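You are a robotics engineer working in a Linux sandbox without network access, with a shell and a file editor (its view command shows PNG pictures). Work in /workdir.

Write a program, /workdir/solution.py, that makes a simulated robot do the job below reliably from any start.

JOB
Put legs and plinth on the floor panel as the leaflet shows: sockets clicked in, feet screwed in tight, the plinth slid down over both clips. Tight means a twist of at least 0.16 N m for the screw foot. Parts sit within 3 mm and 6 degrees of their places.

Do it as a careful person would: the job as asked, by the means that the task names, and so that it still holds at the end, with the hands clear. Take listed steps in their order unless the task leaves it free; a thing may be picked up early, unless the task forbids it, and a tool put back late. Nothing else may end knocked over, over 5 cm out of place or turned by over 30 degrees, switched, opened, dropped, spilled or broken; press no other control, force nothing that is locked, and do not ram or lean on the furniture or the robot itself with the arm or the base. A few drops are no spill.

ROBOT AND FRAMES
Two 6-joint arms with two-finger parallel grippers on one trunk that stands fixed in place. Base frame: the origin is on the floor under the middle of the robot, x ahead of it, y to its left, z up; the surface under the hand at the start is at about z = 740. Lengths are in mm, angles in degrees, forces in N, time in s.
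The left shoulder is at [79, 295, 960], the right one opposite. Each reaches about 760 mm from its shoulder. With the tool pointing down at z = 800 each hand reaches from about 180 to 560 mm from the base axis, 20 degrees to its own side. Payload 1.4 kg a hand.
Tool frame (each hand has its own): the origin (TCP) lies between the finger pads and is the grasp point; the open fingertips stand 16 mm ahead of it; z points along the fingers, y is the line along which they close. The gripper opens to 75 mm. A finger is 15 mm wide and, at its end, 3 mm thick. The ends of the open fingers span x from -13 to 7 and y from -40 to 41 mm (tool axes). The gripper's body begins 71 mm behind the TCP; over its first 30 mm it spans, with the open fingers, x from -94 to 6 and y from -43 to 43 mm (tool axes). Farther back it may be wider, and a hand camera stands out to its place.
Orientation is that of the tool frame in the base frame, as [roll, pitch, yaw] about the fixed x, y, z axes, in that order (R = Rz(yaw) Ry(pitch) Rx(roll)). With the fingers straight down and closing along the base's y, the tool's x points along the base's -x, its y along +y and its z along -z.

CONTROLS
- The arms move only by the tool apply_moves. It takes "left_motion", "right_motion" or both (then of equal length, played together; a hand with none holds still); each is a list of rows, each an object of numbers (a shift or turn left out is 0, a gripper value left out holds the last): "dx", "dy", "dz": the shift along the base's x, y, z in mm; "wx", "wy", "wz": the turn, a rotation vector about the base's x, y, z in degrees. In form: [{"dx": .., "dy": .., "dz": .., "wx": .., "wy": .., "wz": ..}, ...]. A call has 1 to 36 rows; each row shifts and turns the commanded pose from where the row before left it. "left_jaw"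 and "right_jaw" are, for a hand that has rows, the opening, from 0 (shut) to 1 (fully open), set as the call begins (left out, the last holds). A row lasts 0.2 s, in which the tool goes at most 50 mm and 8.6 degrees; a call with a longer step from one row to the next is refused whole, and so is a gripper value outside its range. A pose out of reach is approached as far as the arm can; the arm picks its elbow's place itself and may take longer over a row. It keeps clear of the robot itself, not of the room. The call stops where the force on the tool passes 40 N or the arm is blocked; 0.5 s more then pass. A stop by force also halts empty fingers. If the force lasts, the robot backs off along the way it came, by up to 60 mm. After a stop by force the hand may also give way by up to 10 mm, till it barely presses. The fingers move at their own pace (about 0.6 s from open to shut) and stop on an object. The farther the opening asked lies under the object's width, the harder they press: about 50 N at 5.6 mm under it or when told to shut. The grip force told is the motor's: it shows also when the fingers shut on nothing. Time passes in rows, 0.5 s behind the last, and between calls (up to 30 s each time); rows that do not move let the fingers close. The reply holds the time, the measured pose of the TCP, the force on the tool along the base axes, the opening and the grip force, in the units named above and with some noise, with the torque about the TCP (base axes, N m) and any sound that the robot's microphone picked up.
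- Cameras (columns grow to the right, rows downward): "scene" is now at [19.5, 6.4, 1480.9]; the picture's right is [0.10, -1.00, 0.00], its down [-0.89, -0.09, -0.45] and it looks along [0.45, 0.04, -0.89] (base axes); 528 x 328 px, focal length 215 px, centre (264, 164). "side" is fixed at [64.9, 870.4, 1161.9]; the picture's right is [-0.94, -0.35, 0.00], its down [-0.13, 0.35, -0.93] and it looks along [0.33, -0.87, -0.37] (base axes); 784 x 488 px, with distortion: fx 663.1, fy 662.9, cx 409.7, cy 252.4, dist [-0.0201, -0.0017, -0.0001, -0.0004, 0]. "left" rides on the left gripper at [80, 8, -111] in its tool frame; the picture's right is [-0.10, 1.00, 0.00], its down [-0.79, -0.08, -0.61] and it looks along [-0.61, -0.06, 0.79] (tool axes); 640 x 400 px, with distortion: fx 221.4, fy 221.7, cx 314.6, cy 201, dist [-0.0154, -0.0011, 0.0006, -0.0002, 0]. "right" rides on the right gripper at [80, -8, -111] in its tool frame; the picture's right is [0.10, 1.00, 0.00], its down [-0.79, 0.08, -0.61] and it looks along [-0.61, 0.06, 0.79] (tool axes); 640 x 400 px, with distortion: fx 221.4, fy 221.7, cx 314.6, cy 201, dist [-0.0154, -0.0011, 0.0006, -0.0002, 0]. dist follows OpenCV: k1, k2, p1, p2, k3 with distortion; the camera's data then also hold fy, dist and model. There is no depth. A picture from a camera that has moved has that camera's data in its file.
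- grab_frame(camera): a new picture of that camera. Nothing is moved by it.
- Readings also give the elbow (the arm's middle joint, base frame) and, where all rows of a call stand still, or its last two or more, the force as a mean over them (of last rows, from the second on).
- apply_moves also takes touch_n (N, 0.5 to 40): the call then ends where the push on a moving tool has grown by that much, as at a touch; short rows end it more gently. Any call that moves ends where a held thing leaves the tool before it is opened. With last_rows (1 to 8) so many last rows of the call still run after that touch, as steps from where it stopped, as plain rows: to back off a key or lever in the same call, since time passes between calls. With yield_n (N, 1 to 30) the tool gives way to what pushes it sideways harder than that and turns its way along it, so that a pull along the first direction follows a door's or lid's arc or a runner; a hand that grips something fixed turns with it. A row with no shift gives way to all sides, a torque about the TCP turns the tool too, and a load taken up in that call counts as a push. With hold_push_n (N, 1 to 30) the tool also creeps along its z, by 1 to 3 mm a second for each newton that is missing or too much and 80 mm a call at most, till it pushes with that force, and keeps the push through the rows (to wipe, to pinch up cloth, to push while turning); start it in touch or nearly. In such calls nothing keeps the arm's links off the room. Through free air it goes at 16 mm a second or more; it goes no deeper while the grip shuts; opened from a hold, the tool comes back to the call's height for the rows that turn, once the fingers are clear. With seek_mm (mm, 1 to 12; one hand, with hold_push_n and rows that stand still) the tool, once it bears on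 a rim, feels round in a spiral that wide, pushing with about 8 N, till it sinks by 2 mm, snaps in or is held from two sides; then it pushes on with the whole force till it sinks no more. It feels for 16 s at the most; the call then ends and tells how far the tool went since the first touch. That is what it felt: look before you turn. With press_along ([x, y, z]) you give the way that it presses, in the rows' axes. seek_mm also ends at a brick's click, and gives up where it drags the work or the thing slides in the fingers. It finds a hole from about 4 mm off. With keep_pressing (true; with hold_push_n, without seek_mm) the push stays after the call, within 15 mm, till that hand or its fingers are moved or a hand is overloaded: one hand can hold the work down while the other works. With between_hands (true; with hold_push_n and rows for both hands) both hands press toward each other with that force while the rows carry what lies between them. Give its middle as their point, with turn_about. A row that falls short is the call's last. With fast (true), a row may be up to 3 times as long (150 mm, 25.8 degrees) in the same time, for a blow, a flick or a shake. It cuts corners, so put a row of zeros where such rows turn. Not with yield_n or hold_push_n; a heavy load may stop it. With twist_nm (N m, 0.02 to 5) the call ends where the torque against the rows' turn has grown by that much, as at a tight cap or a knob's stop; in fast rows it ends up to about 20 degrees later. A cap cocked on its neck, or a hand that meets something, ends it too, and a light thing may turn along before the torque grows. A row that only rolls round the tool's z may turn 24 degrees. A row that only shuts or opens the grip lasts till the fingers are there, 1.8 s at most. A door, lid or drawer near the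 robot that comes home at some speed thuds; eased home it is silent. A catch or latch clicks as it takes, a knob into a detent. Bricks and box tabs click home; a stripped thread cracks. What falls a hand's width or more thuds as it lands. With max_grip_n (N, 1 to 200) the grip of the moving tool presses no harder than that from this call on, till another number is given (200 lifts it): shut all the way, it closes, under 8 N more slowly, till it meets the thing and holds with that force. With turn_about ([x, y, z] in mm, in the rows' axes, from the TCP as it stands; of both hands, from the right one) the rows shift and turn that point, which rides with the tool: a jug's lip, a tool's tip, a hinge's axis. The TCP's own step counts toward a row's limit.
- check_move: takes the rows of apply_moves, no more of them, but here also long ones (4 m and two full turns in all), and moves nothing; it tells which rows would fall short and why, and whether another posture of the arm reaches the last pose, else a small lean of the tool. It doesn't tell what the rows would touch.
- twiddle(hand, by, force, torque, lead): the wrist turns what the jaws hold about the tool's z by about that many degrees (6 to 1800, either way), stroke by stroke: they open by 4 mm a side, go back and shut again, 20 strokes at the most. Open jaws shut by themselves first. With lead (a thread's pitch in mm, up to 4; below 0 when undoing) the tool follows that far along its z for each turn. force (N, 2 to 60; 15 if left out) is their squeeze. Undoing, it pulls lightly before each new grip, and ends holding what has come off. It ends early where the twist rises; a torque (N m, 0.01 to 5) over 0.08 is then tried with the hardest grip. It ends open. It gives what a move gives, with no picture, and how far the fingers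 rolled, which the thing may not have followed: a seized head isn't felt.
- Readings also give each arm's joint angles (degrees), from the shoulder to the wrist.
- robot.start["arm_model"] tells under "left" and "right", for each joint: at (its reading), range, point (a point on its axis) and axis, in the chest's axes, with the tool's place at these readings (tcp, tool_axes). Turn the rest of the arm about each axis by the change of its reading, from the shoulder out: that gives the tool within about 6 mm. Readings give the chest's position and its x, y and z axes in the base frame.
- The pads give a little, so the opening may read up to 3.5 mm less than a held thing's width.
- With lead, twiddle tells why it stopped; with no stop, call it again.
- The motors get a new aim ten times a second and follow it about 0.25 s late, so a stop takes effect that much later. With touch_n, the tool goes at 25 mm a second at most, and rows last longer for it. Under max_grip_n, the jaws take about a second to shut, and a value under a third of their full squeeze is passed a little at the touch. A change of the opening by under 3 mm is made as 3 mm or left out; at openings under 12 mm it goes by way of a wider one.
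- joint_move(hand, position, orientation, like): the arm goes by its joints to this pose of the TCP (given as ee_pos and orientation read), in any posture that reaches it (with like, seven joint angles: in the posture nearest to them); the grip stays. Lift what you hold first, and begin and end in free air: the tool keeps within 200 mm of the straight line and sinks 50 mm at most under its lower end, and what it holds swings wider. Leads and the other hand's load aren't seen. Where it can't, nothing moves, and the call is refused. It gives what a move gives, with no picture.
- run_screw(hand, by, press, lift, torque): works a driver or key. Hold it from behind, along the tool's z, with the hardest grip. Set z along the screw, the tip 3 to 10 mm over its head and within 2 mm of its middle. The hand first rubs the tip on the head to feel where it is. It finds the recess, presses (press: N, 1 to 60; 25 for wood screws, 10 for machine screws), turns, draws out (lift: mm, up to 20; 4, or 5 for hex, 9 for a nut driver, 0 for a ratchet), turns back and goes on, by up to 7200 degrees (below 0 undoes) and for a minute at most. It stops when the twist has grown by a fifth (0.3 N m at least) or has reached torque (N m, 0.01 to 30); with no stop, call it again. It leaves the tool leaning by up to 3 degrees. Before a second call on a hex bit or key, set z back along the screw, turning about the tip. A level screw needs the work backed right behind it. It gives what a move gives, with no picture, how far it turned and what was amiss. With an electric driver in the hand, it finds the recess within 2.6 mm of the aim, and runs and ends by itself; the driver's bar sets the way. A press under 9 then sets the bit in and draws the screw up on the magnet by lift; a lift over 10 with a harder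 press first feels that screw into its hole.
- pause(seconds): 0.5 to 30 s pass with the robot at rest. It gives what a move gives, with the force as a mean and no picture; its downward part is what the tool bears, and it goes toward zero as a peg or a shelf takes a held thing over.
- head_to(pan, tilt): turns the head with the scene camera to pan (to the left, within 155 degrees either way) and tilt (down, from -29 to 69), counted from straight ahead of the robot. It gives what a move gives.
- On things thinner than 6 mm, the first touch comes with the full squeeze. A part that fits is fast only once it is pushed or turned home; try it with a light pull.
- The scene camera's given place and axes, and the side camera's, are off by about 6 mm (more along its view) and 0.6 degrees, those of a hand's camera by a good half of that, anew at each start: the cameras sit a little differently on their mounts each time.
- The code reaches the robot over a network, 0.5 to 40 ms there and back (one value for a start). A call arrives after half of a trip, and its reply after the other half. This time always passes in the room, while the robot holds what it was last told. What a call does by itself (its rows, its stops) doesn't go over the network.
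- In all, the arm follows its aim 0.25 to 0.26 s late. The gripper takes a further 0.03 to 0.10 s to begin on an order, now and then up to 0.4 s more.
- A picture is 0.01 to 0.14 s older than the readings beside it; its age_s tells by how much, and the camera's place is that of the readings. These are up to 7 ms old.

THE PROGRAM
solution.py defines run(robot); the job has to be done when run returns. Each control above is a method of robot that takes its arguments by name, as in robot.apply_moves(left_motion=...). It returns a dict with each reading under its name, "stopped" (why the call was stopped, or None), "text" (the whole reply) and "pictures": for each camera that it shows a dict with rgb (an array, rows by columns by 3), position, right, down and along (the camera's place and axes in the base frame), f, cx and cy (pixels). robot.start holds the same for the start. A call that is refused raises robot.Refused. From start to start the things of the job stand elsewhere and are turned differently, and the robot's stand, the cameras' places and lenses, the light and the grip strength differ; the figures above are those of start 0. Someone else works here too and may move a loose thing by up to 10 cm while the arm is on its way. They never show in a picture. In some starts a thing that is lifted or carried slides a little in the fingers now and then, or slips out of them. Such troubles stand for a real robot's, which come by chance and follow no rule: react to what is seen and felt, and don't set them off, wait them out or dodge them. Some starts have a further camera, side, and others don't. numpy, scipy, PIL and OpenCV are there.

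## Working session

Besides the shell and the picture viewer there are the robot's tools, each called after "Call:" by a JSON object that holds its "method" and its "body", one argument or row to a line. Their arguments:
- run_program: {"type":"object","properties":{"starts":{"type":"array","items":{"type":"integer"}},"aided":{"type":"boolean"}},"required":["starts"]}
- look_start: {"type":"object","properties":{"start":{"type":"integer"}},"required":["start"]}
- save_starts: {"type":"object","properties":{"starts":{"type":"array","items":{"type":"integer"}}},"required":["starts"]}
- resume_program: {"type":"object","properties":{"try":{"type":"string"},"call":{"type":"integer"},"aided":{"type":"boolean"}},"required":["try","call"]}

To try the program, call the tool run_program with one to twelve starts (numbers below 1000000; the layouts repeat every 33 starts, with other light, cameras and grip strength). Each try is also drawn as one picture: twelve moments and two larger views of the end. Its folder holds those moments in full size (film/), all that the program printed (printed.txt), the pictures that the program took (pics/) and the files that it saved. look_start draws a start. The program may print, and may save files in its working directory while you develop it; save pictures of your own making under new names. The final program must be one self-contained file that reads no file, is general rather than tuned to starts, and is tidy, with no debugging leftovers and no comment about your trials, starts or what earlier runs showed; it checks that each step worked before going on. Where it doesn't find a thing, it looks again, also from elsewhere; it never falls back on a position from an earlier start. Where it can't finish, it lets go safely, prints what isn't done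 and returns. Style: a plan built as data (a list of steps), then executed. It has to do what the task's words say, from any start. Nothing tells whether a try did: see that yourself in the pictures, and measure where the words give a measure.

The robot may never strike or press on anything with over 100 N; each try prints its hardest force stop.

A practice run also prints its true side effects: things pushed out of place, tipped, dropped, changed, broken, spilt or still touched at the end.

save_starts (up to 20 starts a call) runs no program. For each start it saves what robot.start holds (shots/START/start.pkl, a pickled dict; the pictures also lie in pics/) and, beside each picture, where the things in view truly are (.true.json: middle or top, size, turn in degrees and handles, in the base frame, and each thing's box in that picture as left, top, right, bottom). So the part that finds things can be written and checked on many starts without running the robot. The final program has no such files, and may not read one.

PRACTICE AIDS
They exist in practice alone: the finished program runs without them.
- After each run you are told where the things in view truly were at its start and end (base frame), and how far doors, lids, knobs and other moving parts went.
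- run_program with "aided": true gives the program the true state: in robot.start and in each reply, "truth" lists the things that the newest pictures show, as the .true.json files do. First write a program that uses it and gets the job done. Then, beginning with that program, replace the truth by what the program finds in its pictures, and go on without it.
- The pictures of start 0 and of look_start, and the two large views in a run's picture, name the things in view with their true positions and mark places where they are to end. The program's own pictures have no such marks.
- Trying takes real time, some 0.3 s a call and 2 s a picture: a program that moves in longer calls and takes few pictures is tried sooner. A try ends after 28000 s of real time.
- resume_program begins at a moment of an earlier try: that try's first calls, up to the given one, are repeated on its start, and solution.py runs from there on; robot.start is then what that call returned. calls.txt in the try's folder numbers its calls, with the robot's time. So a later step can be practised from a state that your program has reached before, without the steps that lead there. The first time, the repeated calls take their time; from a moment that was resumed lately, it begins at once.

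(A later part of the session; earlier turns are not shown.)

```bash
cd /workdir; cat src/30_vision.py src/40_arm.py src/45_room.py
```

```text
# ---------------------------------------------------------------- vision

VIEW_SLACK = 1.0  # px by which pictures from different postures are likely to disagree


def sample(image, pixels):
    """Bilinear values of an image at an array of pixel places."""
    flat = pixels.reshape(-1, 2).astype(np.float32)
    count = len(flat)
    flat = np.resize(flat, (count // 1024 + 1, 1024, 2))
    values = cv2.remap(image, flat, None, cv2.INTER_LINEAR, borderMode=cv2.BORDER_REPLICATE)
    return values.reshape(-1, *image.shape[2:])[:count].reshape(*pixels.shape[:-1], *image.shape[2:])


class View:
    """One picture with its camera, and the things that stand in the way of its view."""

    def __init__(self, picture):
        self.image = cv2.GaussianBlur(picture["rgb"].astype(np.float32), (0, 0), 0.6)
        self.focal = np.array([picture["f"], picture.get("fy", picture["f"])])
        self.centre = np.array([picture["cx"], picture["cy"]])
        self.radial = np.array(picture.get("dist", (0, 0)))[:2]
        self.skew = np.array(picture.get("dist", (0, 0, 0, 0)))[2:4]
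        left, _, right = np.linalg.svd(np.array([picture[k] for k in ("right", "down", "along")]).T)
        self.stated = pose(picture["position"], left @ right)
        self.camera = self.stated
        self.covers = []

    def project(self, points):
        local = (points - self.camera[:3, 3]) @ self.camera[:3, :3]
        flat = np.clip(local[..., :2] / np.maximum(local[..., 2:], 1.0), -3, 3)
        square = (flat ** 2).sum(-1, keepdims=True)
        bent = flat * (1 + self.radial[0] * square + self.radial[1] * square ** 2)
        bent += 2 * flat * (flat @ self.skew[::-1])[..., None] + square * self.skew[::-1]
        return bent * self.focal + self.centre

    def inside(self, pixels, border=3):
        size = np.array(self.image.shape[1::-1])
        return ((pixels > border) & (pixels < size - 1 - border)).all(-1)

    def hidden(self, points, others=()):
        hidden = np.zeros(len(points), bool)
        for shape, place in [*self.covers, *others]:
            back = inverse(place)
            hidden |= shape.hides(carry(back, points), carry(back, self.camera[:3, 3]), 1.0)
        return hidden

    def open_edges(self, shape, place, others=()):
        """Indices of the shape's edge points that this picture should show."""
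        chosen = shape.edges_from(carry(inverse(place), self.camera[:3, 3]))
        points = carry(place, shape.points[chosen])
        shown = self.inside(self.project(points))
        return chosen[shown][~self.hidden(points[shown], others)]

    def match_edges(self, shape, place, chosen, reach, shift):
        """For edge points, drawn with a shift (px): the offset to the picture's nearest edge, its strength (0 to 1),
        how the offset changes with a step of the pose and with the shift, and the points' weights."""
        points = carry(place, shape.points[chosen])
        pixels = self.project(points)
        along = self.project(points + shape.tangents[chosen] @ place[:3, :3].T) - pixels
        weights = np.minimum(1, np.linalg.norm(along, axis=1) * shape.lengths[chosen] / 3)
        along = unit(along)
        across = along[:, ::-1] * (1, -1)
        offsets = np.arange(-reach - 1, reach + 1.1, 0.5)
        grid = (pixels + shift)[:, None] + offsets[:, None] * across[:, None]
        profile = sum(sample(self.image, grid + s * along[:, None]) for s in (-1.5, 0, 1.5)) / 3
        slope = np.linalg.norm(profile[:, 2:] - profile[:, :-2], axis=2)
        level = profile[:, 1:-1].mean(2)
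        slope, left, right, offsets = slope[:, 1:-1], slope[:, :-2], slope[:, 2:], offsets[2:-2]
        strength = slope ** 2 / (slope ** 2 + (3 + 0.07 * level[:, 1:-1]) ** 2)
        strength *= (slope >= left) & (slope > right)
        best = (np.arange(len(points)), (strength * np.exp(-0.7 * (offsets / reach) ** 2)).argmax(1))
        bend = np.maximum(2 * slope[best] - left[best] - right[best], 1e-3)
        found = offsets[best[1]] + np.clip(0.25 * (right[best] - left[best]) / bend, -0.25, 0.25)
        push = np.stack([((self.project(points + axis) - pixels) * across).sum(1) for axis in np.eye(3)], 1)
        jacobian = np.c_[push, np.radians(np.cross(points - place[:3, 3], push))]
        return found, strength[best], jacobian, across, weights


@dataclass
class Fit:
    place: np.ndarray
    support: float
    information: np.ndarray
    seen: float


def doubt(slack, frame=np.eye(4), lever=(0, 0, 0)):
    """Covariance of a pose that is off by so many mm and degrees (two numbers or six) in a frame's axes.

    lever: from the point that it turns about to its origin."""
    axes = np.kron(np.eye(2), frame[:3, :3])
    axes[:3, 3:] = np.radians(np.cross(frame[:3, :3].T, lever)).T
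    return axes * np.repeat(slack, 6 // len(slack)) ** 2.0 @ axes.T


def fit_edges(shape, start, views, slack=(10, 10), reaches=(6, 5, 4, 3, 2, 2), others=(), anchor=None, edges=None):
    """Move a shape till its edges lie on those in the pictures.

    slack: how far it is likely to lie from anchor or start (see doubt), or a covariance."""
    anchor = start if anchor is None else anchor
    prior = np.eye(6 + 2 * len(views)) / (VIEW_SLACK if len(views) > 1 else 0.01) ** 2
    prior[:6, :6] = np.linalg.inv(slack if np.ndim(slack) == 2 else doubt(slack))
    place, shifts = start, np.zeros((len(views), 2))
    for index, reach in enumerate(reaches):
        if index % 3 == 0:
            shown = edges or [view.open_edges(shape, place, others) for view in views]
        matches = [view.match_edges(shape, place, some, reach, shift)
                   for view, some, shift in zip(views, shown, shifts) if len(some)]
        if not matches:
            return Fit(start, 0.0, np.zeros((6, 6)), 0.0)
        found, strength, jacobian, across, weights = (np.concatenate(m) for m in zip(*matches))
        owners = np.repeat(np.eye(len(views)), [len(some) for some in shown], axis=0)
        jacobian = np.c_[jacobian, (owners[..., None] * across[:, None]).reshape(len(found), -1)]
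        step, pull = np.zeros(len(prior)), prior @ np.r_[step_to(place, anchor), -shifts.ravel()]
        for scale in (0.5, 0.3, 0.2):
            miss = (found - jacobian @ step) / (scale * reach)
            trust = weights * strength / (1 + miss ** 2) ** 1.5
            information = jacobian.T * trust @ jacobian
            step = np.linalg.solve(information + prior, jacobian.T @ (trust * found) + pull)
        place, shifts = nudged(place, step[:6]), shifts + step[6:].reshape(-1, 2)
    support = weights @ (strength * np.exp(-((found - jacobian @ step) / 0.8) ** 2)) / weights.sum()
    return Fit(place, support, information[:6, :6], weights.sum())


def locate(shape, guess, views, covariance, others=(), tries=30):
    """The best of many fits that start from all about a guess."""
    weight = np.linalg.inv(covariance)

    def merit(fit):
        step = step_to(guess, fit.place)
        return fit.support - 0.004 * step @ weight @ step

    edges = [view.open_edges(shape, guess, others) for view in views]
    steps = np.random.default_rng(0).multivariate_normal(np.zeros(6), covariance, tries)
    fits = [fit_edges(shape, start, views, covariance, (5, 4, 3, 2), anchor=guess, edges=edges)
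            for start in [guess, *nudged(guess, steps)]]
    fits = sorted(fits, key=merit)[-3:]
    return max((fit_edges(shape, f.place, views, covariance, (3, 2, 2, 2), others, guess) for f in fits), key=merit)


def scatter_search(score, start, covariance, count=400, rounds=4, keep=5):
    """Poses about start that score best, by ever narrower random draws about the best so far."""
    random = np.random.default_rng(0)
    steps = np.zeros((1, 6))
    for level in range(rounds):
        draws = random.multivariate_normal(np.zeros(6), covariance * 0.25 ** level, count)
        steps = np.r_[steps, steps[np.arange(count) % len(steps)] + draws]
        steps = steps[np.argsort(-score(nudged(start, steps)))[:max(keep, count // 12 // 2 ** level)]]
    return nudged(start, steps[:keep])
# ---------------------------------------------------------------- moving an arm

FULL_OPENING = 75.0
ROW_KEYS = ("dx", "dy", "dz", "wx", "wy", "wz")


class Setback(Exception):
    """Something didn't go as planned; another look and another go may mend it."""


class Stopped(Setback):
    """The robot ended a move early."""


def rows_needed(a, b, mm, degrees):
    step = step_to(a, b)
    return max(1, math.ceil(np.linalg.norm(step[:3]) / mm), math.ceil(np.linalg.norm(step[3:]) / degrees))


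def between(a, b, count):
    """Poses on the straight way from a (left out) to b."""
    return nudged(a, np.outer(np.arange(1, count + 1) / count, step_to(a, b)))


def eased(start, path):
    """The path with a gentle start and end, and a moment at rest."""
    path = np.r_[[start], path]
    count = len(path) - 1
    times = [0.3, *np.arange(0.9, count - 0.9), count - 0.55, count - 0.15, count, count]
    return np.array([np.interp(times, range(count + 1), column) for column in path.T]).T


class Arm:
    """One arm. joints is where it has got to, aim where it was last told to go."""

    def __init__(self, robot, name, side):
        self.robot, self.name, self.side, self.sounds = robot, name, side, []
        self.note(robot.start)
        stated_camera = View(robot.start["pictures"][name]).stated
        self.build = Build(side, inverse(read_pose(side, self.joints)) @ stated_camera)
        self.aim = self.joints
        self.white = None  # the panel's colour in its camera

    def note(self, reply):
        def value(key):
            return np.array(reply[f"{self.name}_{key}"], float)

        axes = Rotation.from_euler("xyz", value("orientation"), True).as_matrix()
        self.joints = read_joints(self.side, pose(value("ee_pos"), axes))
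        self.opening, self.force, self.torque = float(value("opening")), value("force"), value("torque")
        self.sounds += [reply["heard"]] if reply.get("heard") else []
        self.reply = reply

    @property
    def tool(self):
        return self.build.tool(self.joints)

    @property
    def aimed(self):
        return self.build.tool(self.aim)

    def play(self, path, opening=None, **options):
        """Send the aim through a list of joint readings, one to a row."""
        if joint_room(np.array(path)).min() < -12:
            raise Setback(f"the {self.name} arm can't reach that far")
        if opening is not None:
            options[f"{self.name}_jaw"] = float(np.clip(opening / FULL_OPENING, 0, 1))
        for first in range(0, len(path), 36):
            piece = np.clip(path[first:first + 36], JOINT_LOW - 0.5, JOINT_HIGH + 0.5)
            poses = read_pose(self.side, np.r_[[self.aim], piece])
            rows = []
            for a, b in zip(poses, poses[1:]):
                count = rows_needed(a, b, *np.multiply((48, 8.3), 3 if options.get("fast") else 1))
                rows += [dict(zip(ROW_KEYS, (step_to(a, b) / count).round(4).tolist()))] * count
            for start in range(0, len(rows), 36):
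                self.note(self.robot.apply_moves(**{f"{self.name}_motion": rows[start:start + 36]}, **options))
                if self.reply["stopped"] or "out of reach" in self.reply["text"]:
                    self.aim = self.joints
                    raise Stopped(f"the {self.name} arm was stopped: {self.reply['stopped'] or 'out of reach'}")
            self.aim = piece[-1]

    def straight(self, goal, mm=25, degrees=6):
        """The path on which the aim goes straight to a tool pose."""
        return self.build.joints(between(self.aimed, goal, rows_needed(self.aimed, goal, mm, degrees)))

    def line(self, goal, mm=25, degrees=6, **options):
        self.play(eased(self.aim, self.straight(goal, mm, degrees)), **options)

    def settle(self, goal, tolerance=1.0, tries=3):
        """In free air, take out what sag and friction have left between the tool and its goal."""
        for _ in range(tries):
            if np.linalg.norm(step_to(self.tool, goal) * (1, 1, 0.5, 1, 1, 1)) < tolerance:
                break
            self.play([self.aim + self.build.joints(goal) - self.joints])

    def relax(self):
        """Take all push off the tool."""
        self.play(np.linspace(self.aim, self.joints, 2 + int(np.abs(self.aim - self.joints).max() / 2.5))[1:])
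        self.play([self.joints])

    def set_fingers(self, opening, **options):
        self.play([self.aim], opening, **options)

    def look(self):
        view = View(self.robot.grab_frame(camera=self.name)["pictures"][self.name])
        view.joints = read_joints(self.side, view.stated @ inverse(self.build.stated_mount))
        view.arm, view.opening = self, self.opening
        self.joints = view.joints
        return self.place_camera(view)

    def place_camera(self, view):
        view.camera = self.build.camera(view.joints)
        view.tool = self.build.tool(view.joints)
        view.covers = [(hand_shape(round(view.opening)), view.tool)]
        return view
# ---------------------------------------------------------------- keeping clear

FAR = 40.0
BASE_PLATE = Shape([box((-200, 160), (-445, 445), (600, 882))], spacing=500)
LEAFLET = Shape([np.r_[box((-12, 200), (-227, 227), (0,)), box((153, 200), (-227, 227), (270,))]], spacing=500)
TRAY_CLUTTER_Z = 766.0


@functools.cache
def hand_points(opening):
    """Points on the fingertips, and on the rest of the hand."""
    tips = np.concatenate(both_fingers(surface_points(FINGER_TIP, 7), opening))
    finger = np.r_[surface_points(FINGER, 14), surface_points(FINGER_BACK, 16)]
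    rest = [*both_fingers(finger[finger[:, 2] < -12], opening),
            surface_points(PALM, 26), surface_points(CAMERA_STALK, 22)]
    return tips, np.concatenate(rest)


def gaps(points, obstacles):
    """For each cloud of points (n x m x 3), how near it comes to the obstacles."""
    flat = points.reshape(-1, 3)
    least = np.full(len(flat), FAR * 2)
    for shape, place in obstacles:
        corners = carry(place, shape.corners)
        near = np.arange(len(flat))
        for axis in (2, 0, 1):
            values = flat[near, axis]
            near = near[(values > corners[:, axis].min() - FAR * 2) & (values < corners[:, axis].max() + FAR * 2)]
        if len(near):
            least[near] = np.minimum(least[near], shape.distance(carry(inverse(place), flat[near])))
    return least.reshape(points.shape[:-1]).min(-1)


def clearance(arm, joints, opening, obstacles):
    """How far the fingertips, and how far hand and forearm, keep from table and obstacles."""
    tools, places = arm.build.links(joints)
    _, elbow, knuckle, wrist = places.swapaxes(0, 1)
    tips, rest = (carry(tools, points) for points in hand_points(round(opening)))
    links = np.stack([wrist, wrist + 45 * tools[:, :3, 2], knuckle, (2 * knuckle + elbow) / 3], 1)
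    tip_gap = np.minimum(gaps(tips, obstacles), tips[..., 2].min(1) - TABLE_Z)
    rest_gap = np.minimum(gaps(rest, obstacles), rest[..., 2].min(1) - TRAY_CLUTTER_Z + 8)
    link_gap = np.minimum(gaps(links, obstacles), links[..., 2].min(1) - TRAY_CLUTTER_Z) - 42
    return np.minimum(tip_gap, FAR), np.minimum(np.minimum(rest_gap, link_gap), FAR - 5)


def lifted(arm, joints, level):
    """Joints that bring the tool up to a level: straight up while it reaches, then by the shoulder."""
    tool = arm.build.tool(joints)
    rise = max(0.0, level - tool[2, 3])
    for share in (1, 0.75, 0.5, 0.25, 0):
        result = arm.build.joints(raised(tool, rise * share))
        if joint_room(result) > 2:
            break
    lever = np.hypot(tool[0, 3] - 80, tool[1, 3] - 300 * arm.side)
    return result - np.degrees(rise * (1 - share) / lever) * np.eye(6)[1]


def joint_path(arm, stops, mm=36, degrees=7):
    """Rows from one set of joint readings to the next, in none of which the tool goes farther than that."""
    path = []
    for a, b in zip(stops, stops[1:]):
        poses = arm.build.tool(np.linspace(a, b, 7))
        steps = np.array([step_to(p, q) for p, q in zip(poses, poses[1:])])
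        count = 6 * (np.linalg.norm(steps.reshape(-1, 2, 3), axis=2) / (mm, degrees)).max()
        path += list(np.linspace(a, b, math.ceil(count) + 1)[1:])
    return np.array(path or [stops[-1]])


def route(arm, goal, obstacles, opening, load=None, margin=18):
    """A path of joint readings to the goal, as low as it can go clear of everything."""
    options = []
    for level in (0, 830, 860, 890, 920, 950, 980, 1020):
        stops = [arm.aim, lifted(arm, arm.aim, level), lifted(arm, goal, level), goal]
        path = np.r_[[arm.aim], joint_path(arm, stops, 14, 4)]
        room = np.minimum(*clearance(arm, path, opening, obstacles))
        if load is not None:
            points = carry(arm.build.tool(path), load)
            room = np.minimum(room, np.minimum(gaps(points, obstacles), points[..., 2].min(1) - TRAY_CLUTTER_Z))
        places = arm.build.tool(path)[:, :3, 3]
        aside = np.linalg.norm(places[:, None, :2] - places[[0, -1], :2], axis=2)
        wanted = np.minimum(margin, (room[[0, -1]] - 2 + 0.3 * aside).min(1))
        options.append(((room - wanted).min(), level, stops))
        if options[-1][0] >= 0:
            break
    return eased(arm.aim, joint_path(arm, max(options)[2]))


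def travel(arm, goal, obstacles, opening=FULL_OPENING):
    """Take an empty hand to the goal's joint readings."""
    arm.play(route(arm, goal, obstacles, max(opening, arm.opening)), opening)
    if np.abs(arm.aim - arm.joints).max() > 1.2:  # after a stop, the robot aims elsewhere than was noted
        arm.aim = arm.joints
        arm.play(joint_path(arm, [arm.aim, goal], 8, 2))


def body_of(arm):
    """An arm as obstacles to the other."""
    tools, places = arm.build.links(arm.joints)
    cube = box(*[(-36, 36)] * 3)
    limbs = [np.r_[cube + a, cube + b] for a, b in itertools.pairwise([*places[0, 1:], carry(tools[0], (-44, 0, -120))])]
    return [(hand_shape(round(arm.opening)), tools[0]), (Shape([CAMERA_STALK], spacing=500), tools[0]),
            (Shape(limbs, spacing=500), pose())]


def viewpoints(arm, marks, obstacles, count, facing=UP, pool=0.25, seed=0):
    """Postures from which the hand's camera sees marks on a face well. Of the best share, the most unlike."""
    x, y, _ = marks.mean(0)
    low, high = (max(235, x - 300), y - 300, 890, -80, -20, -35), (max(300, x + 40), y + 300, 1000, 80, 45, 35)
    draws = np.random.default_rng(seed).uniform(low, high, (4000, 6))
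    joints = arm.build.joints(np.array([shifted(pointing(*d[3:]), d[:3]) for d in draws if d[1] * arm.side > -100]))
    joints = joints[joint_room(joints) > 6]
    joints = joints[np.minimum(*clearance(arm, joints, FULL_OPENING, obstacles)) >= 30]
    merits = []
    for tool in arm.build.tool(joints):
        camera = tool @ arm.build.mount
        local = carry(inverse(camera), marks)
        shown = (np.abs(local[:, :2]) < local[:, 2:] * (1.25, 0.8)).all(1)
        shown &= ~hand_shape(75).hides(carry(inverse(tool), marks), arm.build.mount[:3, 3], 3)
        merits.append(shown @ ((camera[:3, 3] - marks) @ facing / np.linalg.norm(local, axis=1) ** 1.3))
    joints = joints[np.argsort(merits)[::-1][:max(10, int(len(joints) * pool))]]
    chosen = list(joints[:1])
    while 0 < len(chosen) < count:
        chosen.append(joints[np.linalg.norm(joints[:, None] - chosen, axis=2).min(1).argmax()])
    ordered = [arm.aim]
    while chosen:
        ordered.append(chosen.pop(int(np.linalg.norm(chosen - ordered[-1], axis=1).argmin())))
    return ordered[1:]
```

```bash
cd /workdir; cat src/50_calibration.py src/55_finding.py
```

```text
# ---------------------------------------------------------------- the panel as a yardstick


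def outline_of(*corners):
    """Points along the sides of a rectangle, and the directions that lead out of it there."""
    a, b = np.array(corners, float), np.roll(corners, 1, axis=0)
    points = np.concatenate([a + (b - a) * share for share in np.linspace(0.05, 0.95, 9)])
    return points, np.tile(unit((a + b) / 2 - a.mean(0)), (9, 1))


PANEL_OUTLINE = outline_of((149.5, 149.5, 0), (-149.5, 149.5, 0), (-149.5, -149.5, 0), (149.5, -149.5, 0))
LEAFLET_OUTLINE = outline_of((0, 215, 0), (0, -215, 0), (165, -215, 262), (165, 215, 262))
PANEL_MARKS = np.r_[HOLES, PANEL_OUTLINE[0].reshape(9, 4, 3)[::2].reshape(-1, 3)]


def brightness(view, points):
    """Logarithm of the blue value, in which the white panel stands out most from wood."""
    pixels = view.project(points)
    return np.where(view.inside(pixels), np.log(sample(view.image, pixels)[..., 2] + 5), np.nan)


def outline_score(view, places, outline=PANEL_OUTLINE):
    """For many poses of a white board: how much paler the picture is just inside the outline than outside."""
    border, outward = outline
    outside = brightness(view, carry(places, border + 20 * outward))
    score = 0
    for inset in (4, 14):
        contrast = brightness(view, carry(places, border - inset * outward)) - outside
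        score = score + np.nan_to_num(np.clip(contrast, -0.1, 0.2)).mean(-1) / 0.4
    return score


def level_poses(xs, ys, z, yaws):
    spots = box(xs, ys, (z,))
    return np.concatenate([shifted(np.tile(yawed(yaw), (len(spots), 1, 1)), spots) for yaw in yaws])


def hole_score(view, places):
    """For one or many panel poses: how dark the picture is where they have the holes."""
    around = brightness(view, carry(places, (HOLES[:, None] + ring(11, 0, 6)).reshape(-1, 3)))
    around = np.sort(around.reshape(*around.shape[:-1], len(HOLES), 6))[..., 1]
    return np.nan_to_num(np.clip(around - brightness(view, carry(places, HOLES)), 0, 0.4)).mean(-1) / 0.4


def find_panel(view):
    """The panel's pose in the head camera's picture, but for quarter turns."""
    places = level_poses(range(260, 700, 10), range(-260, 270, 10), PANEL_Z, range(-45, 45, 5))
    scores = outline_score(view, places)
    fits = [fit_edges(PANEL, places[k], [view], (10, 10, 0.1, 0.1, 0.1, 5), (3, 3, 2)) for k in np.argsort(-scores)[:5]]
    best = max(fits, key=lambda fit: fit.support)
    return best.place if scores.max() > 0.45 and best.support > 0.25 else None


def find_leaflet(view, panel):
    """The pose of the leaflet, which stands behind the panel, in the head camera's picture."""
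    x, y, _ = panel[:3, 3]
    places = level_poses(x + np.arange(190, 500, 8), y + np.arange(-260, 261, 8), TABLE_Z, range(-30, 31, 3))
    scores = outline_score(view, places, LEAFLET_OUTLINE)
    return places[scores.argmax()] if scores.max() > 0.3 else None


def see_panel(shape, panel, views, others):
    """The panel's pose as pictures have it, if it lies about where it was; else None."""
    for spread, tries in ((1, 12), (3, 40)):
        fit = locate(shape, panel, views, doubt((3 * spread, 3 * spread, 2, 0.4, 0.4, spread)), others, tries)
        if fit.support > 0.55:
            break
    return fit.place if fit.support > 0.42 and fit.seen > 20 else None


def seek_panel(shape, panel, views):
    """The panel's pose after it has been moved by a hand's width or two."""
    steps = box(range(-130, 131, 10), range(-130, 131, 10), range(-36, 37, 4))
    places = nudged(panel, np.insert(steps, [2, 2, 2], 0, axis=1))
    return see_panel(shape, places[sum(outline_score(view, places) for view in views).argmax()], views, [])


class Calibration:
    """Finds both arms' errors, and the panel's place, from hand pictures of the panel."""

    def __init__(self, arms, panel):
        self.arms, self.first_panel, self.sightings = arms, panel, []
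        self.spread = np.r_[Build.SPREAD, Build.SPREAD, 8, 8, 2]
        self.values = np.zeros(len(self.spread))
        self.covariance = np.diag(self.spread ** 2)
        self.random = np.random.default_rng(0)

    def unpack(self, values):
        x, y, yaw = values[-3:]
        builds = {arm: arm.build.with_errors(errors) for arm, errors in zip(self.arms, np.split(values[:-3], 2))}
        return builds, nudged(self.first_panel, np.array([x, y, 0, 0, 0, yaw]))

    @property
    def panel(self):
        return self.unpack(self.values)[1]

    def sight(self, view):
        """Fit the panel in a hand picture, from wherever the errors not yet known may have put it."""
        draws = map(self.unpack, self.random.multivariate_normal(self.values, self.covariance, 60))
        steps = [step_to(self.panel, view.camera @ inverse(builds[view.arm].camera(view.joints)) @ panel)
                 for builds, panel in draws]
        covariance = 2 * np.cov(np.transpose(steps)) + np.diag([3, 3, 3, 0.5, 0.5, 0.5]) ** 2
        options = []
        for quarter in map(yawed, range(0, 360, 360 if self.sightings else 90)):
            starts = scatter_search(lambda places: outline_score(view, places) + hole_score(view, places),
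                                    self.panel @ quarter, covariance, 800)
            for start in starts[::2]:
                fit = fit_edges(PANEL, start, [view], (20, 6), (6, 4, 3, 2, 2, 2))
                options.append((fit.support + hole_score(view, fit.place), len(options), fit, quarter))
        merit, _, fit, quarter = max(options)
        if fit.support < 0.5 or fit.seen < 80 or merit < (0.9 if self.sightings else 1.3):
            return None
        self.first_panel = self.first_panel @ quarter
        return fit

    def add(self, view):
        fit = self.sight(view)
        if fit:
            spread = np.linalg.inv(fit.information + 1e-3 * np.eye(6)) + np.diag([0.3] * 3 + [0.08] * 3) ** 2
            self.sightings.append((view, view.camera, fit.place, np.linalg.cholesky(np.linalg.inv(spread)).T))
            self.solve()
        return fit

    def misfit(self, values):
        builds, panel = self.unpack(values)
        misses = [weight @ step_to(place, camera @ inverse(builds[view.arm].camera(view.joints)) @ panel)
                  for view, camera, place, weight in self.sightings]
        return np.concatenate([*misses, values / self.spread])

    def solve(self):
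        result = least_squares(self.misfit, self.values, loss="cauchy", f_scale=3, x_scale=self.spread, max_nfev=8)
        self.values, self.covariance = result.x, np.linalg.inv(result.jac.T @ result.jac)
        for arm, build in self.unpack(self.values)[0].items():
            arm.build = build
# ---------------------------------------------------------------- finding loose parts


def soft(value, width):
    return np.clip(0.5 + value / width, 0, 1)


def panel_white(views, panel):
    points = carry(panel, box(range(-120, 121, 20), range(-120, 121, 20), (0,)))
    values = [sample(v.image, v.project(points))[v.inside(v.project(points)) & ~v.hidden(points)] for v in views]
    return np.median(np.concatenate(values), axis=0)


def colour_maps(view):
    """How much each pixel has each kind's colour (0 to 1), and where the hand isn't in the way."""
    if not hasattr(view, "maps"):
        red, green, blue = np.moveaxis(np.log((view.image + 8) / (view.arm.white + 8)), 2, 0)
        blueness = cv2.GaussianBlur(blue - red, (0, 0), 1.0)
        neutral = soft(blueness + 0.17 - 0.06 * np.minimum(green + 0.8, 0), 0.12) * soft(0.3 - blueness, 0.15)
        free = np.ones(green.shape, np.float32)
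        shape, tool = view.covers[0]
        for solid in shape.solids:
            cv2.fillConvexPoly(free, cv2.convexHull(view.project(carry(tool, solid)).round().astype(np.int32)), 0)
        view.maps = {
            "dark": neutral * soft(-0.85 - green, 0.3),
            "grey": neutral * soft(-0.25 - green, 0.15) * (0.5 + 0.5 * soft(green + 1.2, 0.3)),
            "blue": soft(blueness - 0.1, 0.12) * soft(-0.4 - green, 0.2),
            "orange": soft(red - green - 0.45, 0.15) * soft(-blueness - 0.7, 0.25),
            "free": cv2.erode(free, np.ones((7, 7), np.uint8), borderValue=0),
        }
    return view.maps


def colour_at(view, colour, points):
    """The colour's value at points, and the weight that each value deserves."""
    maps, pixels = colour_maps(view), view.project(points)
    return sample(maps[colour].astype(np.float32), pixels), sample(maps["free"], pixels) * view.inside(pixels)


def colour_peaks(colour, views, leaflet):
    """Spots over the table that have the colour from all sides, the strongest first."""
    axes = np.arange(180, leaflet[0, 3] + 20, 7), np.arange(-640, 660, 7), np.arange(TABLE_Z + 7, 850, 14)
    points = np.stack(np.meshgrid(*axes, indexing="ij"), -1)
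    total, weight = np.zeros(points.shape[:3]), np.full(points.shape[:3], 0.15)
    for view in views:
        value, free = colour_at(view, colour, points)
        sight = points - view.camera[:3, 3]
        free *= (300 / np.linalg.norm(sight, axis=-1)) ** 2
        misled = view.hidden((points + 3 * sight)[value > 0.2], [(LEAFLET, leaflet), (BASE_PLATE, pose())])
        free[value > 0.2] *= np.where(misled, 0.1, 1)
        total, weight = total + value * free, weight + free
    filled = ndimage.gaussian_filter((total / weight) ** 3, (1.3, 1.3, 0.5))
    column = filled.max(2)
    peaks = np.argwhere((column == ndimage.maximum_filter(column, 7)) & (column > 0.1))
    peaks = sorted(map(tuple, peaks), key=lambda peak: -column[peak])
    return [points[peak][filled[peak].argmax()] for peak in peaks]


def best_views(kind, views, point, others=()):
    """The nearest views that show what lies about a point."""
    reach, count = (90, 9) if kind is PLINTHS else (18, 5)
    around = point + prism(reach, -8, 8, 5)
    merits = [np.mean(colour_at(view, "free", around)[1] * ~view.hidden(around, others)) ** 1.5
              / np.linalg.norm(view.camera[:3, 3] - point) for view in views]
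    return [views[k] for k in np.argsort(merits)[::-1][:count] if merits[k] > 0]


def contour_score(kind, places, views, band):
    """For many poses: how well the kind's colour lies just inside the outline and not outside."""
    shape = kind.shape
    points, first, second = (a[::3] for a in (shape.points, shape.first, shape.second))
    total, weight = np.zeros(len(places)), np.full(len(places), 3.0)
    for view in views:
        eyes = carry(inverse(places), [view.camera[:3, 3]])[:, 0]
        facing = [eyes @ normals.T > (points * normals).sum(1) for normals in (first, second)]
        which, edge = np.nonzero(facing[0] ^ facing[1])
        outward = unit(np.cross(points[edge] - eyes[which], shape.tangents[::3][edge]))
        outward *= band * np.sign((outward * (first + second)[edge]).sum(1))[:, None]
        pairs = carry(places[which], np.stack([points[edge] - 0.7 * outward, points[edge] + outward], 1))
        values, free = colour_at(view, kind.colour, pairs)
        free = free.min(1) * shape.lengths[::3][edge]
        total += np.bincount(which, free * (values[:, 0] - 0.6 * values[:, 1]), len(places))
        weight += np.bincount(which, 0.8 * free + 0.2 * shape.lengths[::3][edge], len(places))
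    return total / weight


def lowest(kind, places):
    return carry(places, kind.shape.corners)[..., 2].min(-1)


def resting_poses(kind, spot, count):
    """Random poses in which a part of the kind could rest about a spot."""
    random = np.random.default_rng(0)
    shares, least, greatest = np.array(kind.rests, float).T
    rest = random.choice(len(shares), count, p=shares / shares.sum())
    spin = random.choice((0, 180), count) if kind is PLINTHS else random.uniform(0, 360, count)
    angles = np.c_[random.uniform(0, 360, count), random.uniform(least[rest], greatest[rest]), spin]
    places = np.tile(np.eye(4), (count, 1, 1))
    places[:, :3, :3] = Rotation.from_euler("ZXZ", angles, True).as_matrix()
    reach = np.ptp(kind.shape.corners, axis=0) / 5
    places[:, :3, 3] = spot - places[:, :3, :3] @ kind.middle
    places[:, :3, 3] += (places[:, :3, :3] @ random.normal(0, reach, (count, 3))[..., None])[..., 0]
    places[:, 2, 3] += random.choice((TABLE_Z, TRAY_Z, TRAY_Z, PANEL_Z), count) - lowest(kind, places)
    return places


def look_alikes(kind, place):
    """Poses of a part that fill about the same room as this one."""
    turns = {SOCKETS: [(0, 0, yaw) for yaw in (45, 90, 135)], TUBES: [(180, 0, 0)],
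             CLIPS: [(0, 0, yaw) for yaw in range(30, 360, 30)], FEET: [],
             PLINTHS: [(180, 0, 0), (0, 180, 0), (0, 0, 180)]}[kind]
    centre = pose((0, BOARD / 2 * (kind is PLINTHS), kind.middle[2]))
    return [place, *(place @ centre @ pose(rotation=t) @ inverse(centre) for t in turns)]


def rail_evidence(place, views, others):
    """Above zero if the plinth's dark rails show where this pose has them, below if blue board does."""
    rails = box((-115, -95, 95, 115), (-7,), (27, 36, 45))
    total, weight = 0.0, 2.0
    for view in views:
        frontal = unit(view.camera[:3, 3] - carry(place, rails)) @ -place[:3, 1]
        (on, free), (beside, also_free) = (colour_at(view, "blue", carry(place, points)) for points in
                                           (rails, rails * (0.62, 0, 1)))
        trust = np.maximum(frontal - 0.15, 0) * free * also_free * beside * ~view.hidden(carry(place, rails), others)
        total, weight = total + trust @ (beside - on - 0.25), weight + trust.sum()
    return total / weight


def likeness(kind, fit, views, others):
    """What tells look-alikes apart."""
    return fit.support + (rail_evidence(fit.place, views, others) - 0.1 * (fit.place[2, 2] < -0.5) if kind is PLINTHS else 0)


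def fit_near(kind, spot, views, others):
    """The best fit of a part of the kind about a spot, and its merit by edges and colour."""
    views = best_views(kind, views, spot, others)
    size = np.ptp(kind.shape.corners, axis=0).max()
    random = np.random.default_rng(0)
    places = resting_poses(kind, spot, 1200)
    for level, keep in enumerate((40, 20, 10, 6)):
        scores = contour_score(kind, places, views, size / 12 * 0.75 ** level + 1)
        scores -= np.clip(np.abs(lowest(kind, places) - TRAY_Z) - 11, 0, None) / 40
        places = places[np.argsort(-scores)[:keep]]
        if scores.max() < 0.2:
            return places[0], 0.0
        if keep > 6:
            steps = random.normal(0, np.repeat([size / 16 + 1, 700 / size], 3) * 0.55 ** level, (400, 6))
            centred = places[np.arange(400) % keep] @ pose(kind.middle)
            places = np.r_[places, nudged(centred, steps) @ pose(-kind.middle)]

    def fitted(starts, reaches):
        fits = [fit_edges(kind.shape, start, views, (8, 12), reaches, others) for start in starts]
        return max(fits, key=lambda fit: likeness(kind, fit, views, others))

    fit = fitted(places, (5, 4, 3, 3))
    if kind is PLINTHS:
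        fit = fitted([fit.place @ pose((x, 0, 0)) for x in range(-40, 41, 8)], (4, 3, 2))
    fit = fitted(look_alikes(kind, fit.place), (4, 3, 3))
    fit = fitted([fit.place], (3, 2, 2))
    return fit.place, fit.support + contour_score(kind, fit.place[None], views, 3)[0]


def overlap(kind, place, obstacles):
    """The share of a part's edges that would lie inside other things."""
    points = carry(place, kind.shape.points[::4])
    return np.mean(gaps(points[:, None], obstacles) < 0.5)


def find_parts(wanted, views, panel, leaflet, known):
    """(merit, part) for loose parts apart from the known things, at most so many of each kind as wanted says."""
    known = [(LEAFLET, leaflet), *known]
    found, sure, lacking = [], list(known), dict(wanted)
    for colour in ("dark", "blue", "orange", "grey"):
        kinds = [kind for kind in wanted if kind.colour == colour]
        spots = colour_peaks(colour, views, leaflet) if kinds else ()
        unexplained = (spot for spot in spots if gaps(spot[None, None], sure)[0] > 3)
        for spot in itertools.islice(unexplained, 2 * sum(wanted[kind] for kind in kinds) + 4):
            fits = [(kind, *fit_near(kind, spot, views, [(PANEL, panel), *sure])) for kind in kinds]
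            found += [(merit, Part(kind, place)) for kind, place, merit in fits]
            kind, place, merit = max(fits, key=lambda fit: fit[2])
            if merit > 1.05:
                sure.append((kind.shape, place))
                lacking[kind] -= 1
            if all(lacking[kind] <= 0 for kind in kinds):
                break
    chosen = []
    for merit, part in sorted(found, key=lambda entry: -entry[0]):
        taken = [*known, *((other.kind.shape, other.place) for _, other in chosen)]
        needed = sum(other.kind is part.kind for _, other in chosen) < wanted[part.kind]
        if merit > 0.45 and needed and overlap(part.kind, part.place, taken) < 0.1:
            chosen.append((merit, part))
    return chosen
```

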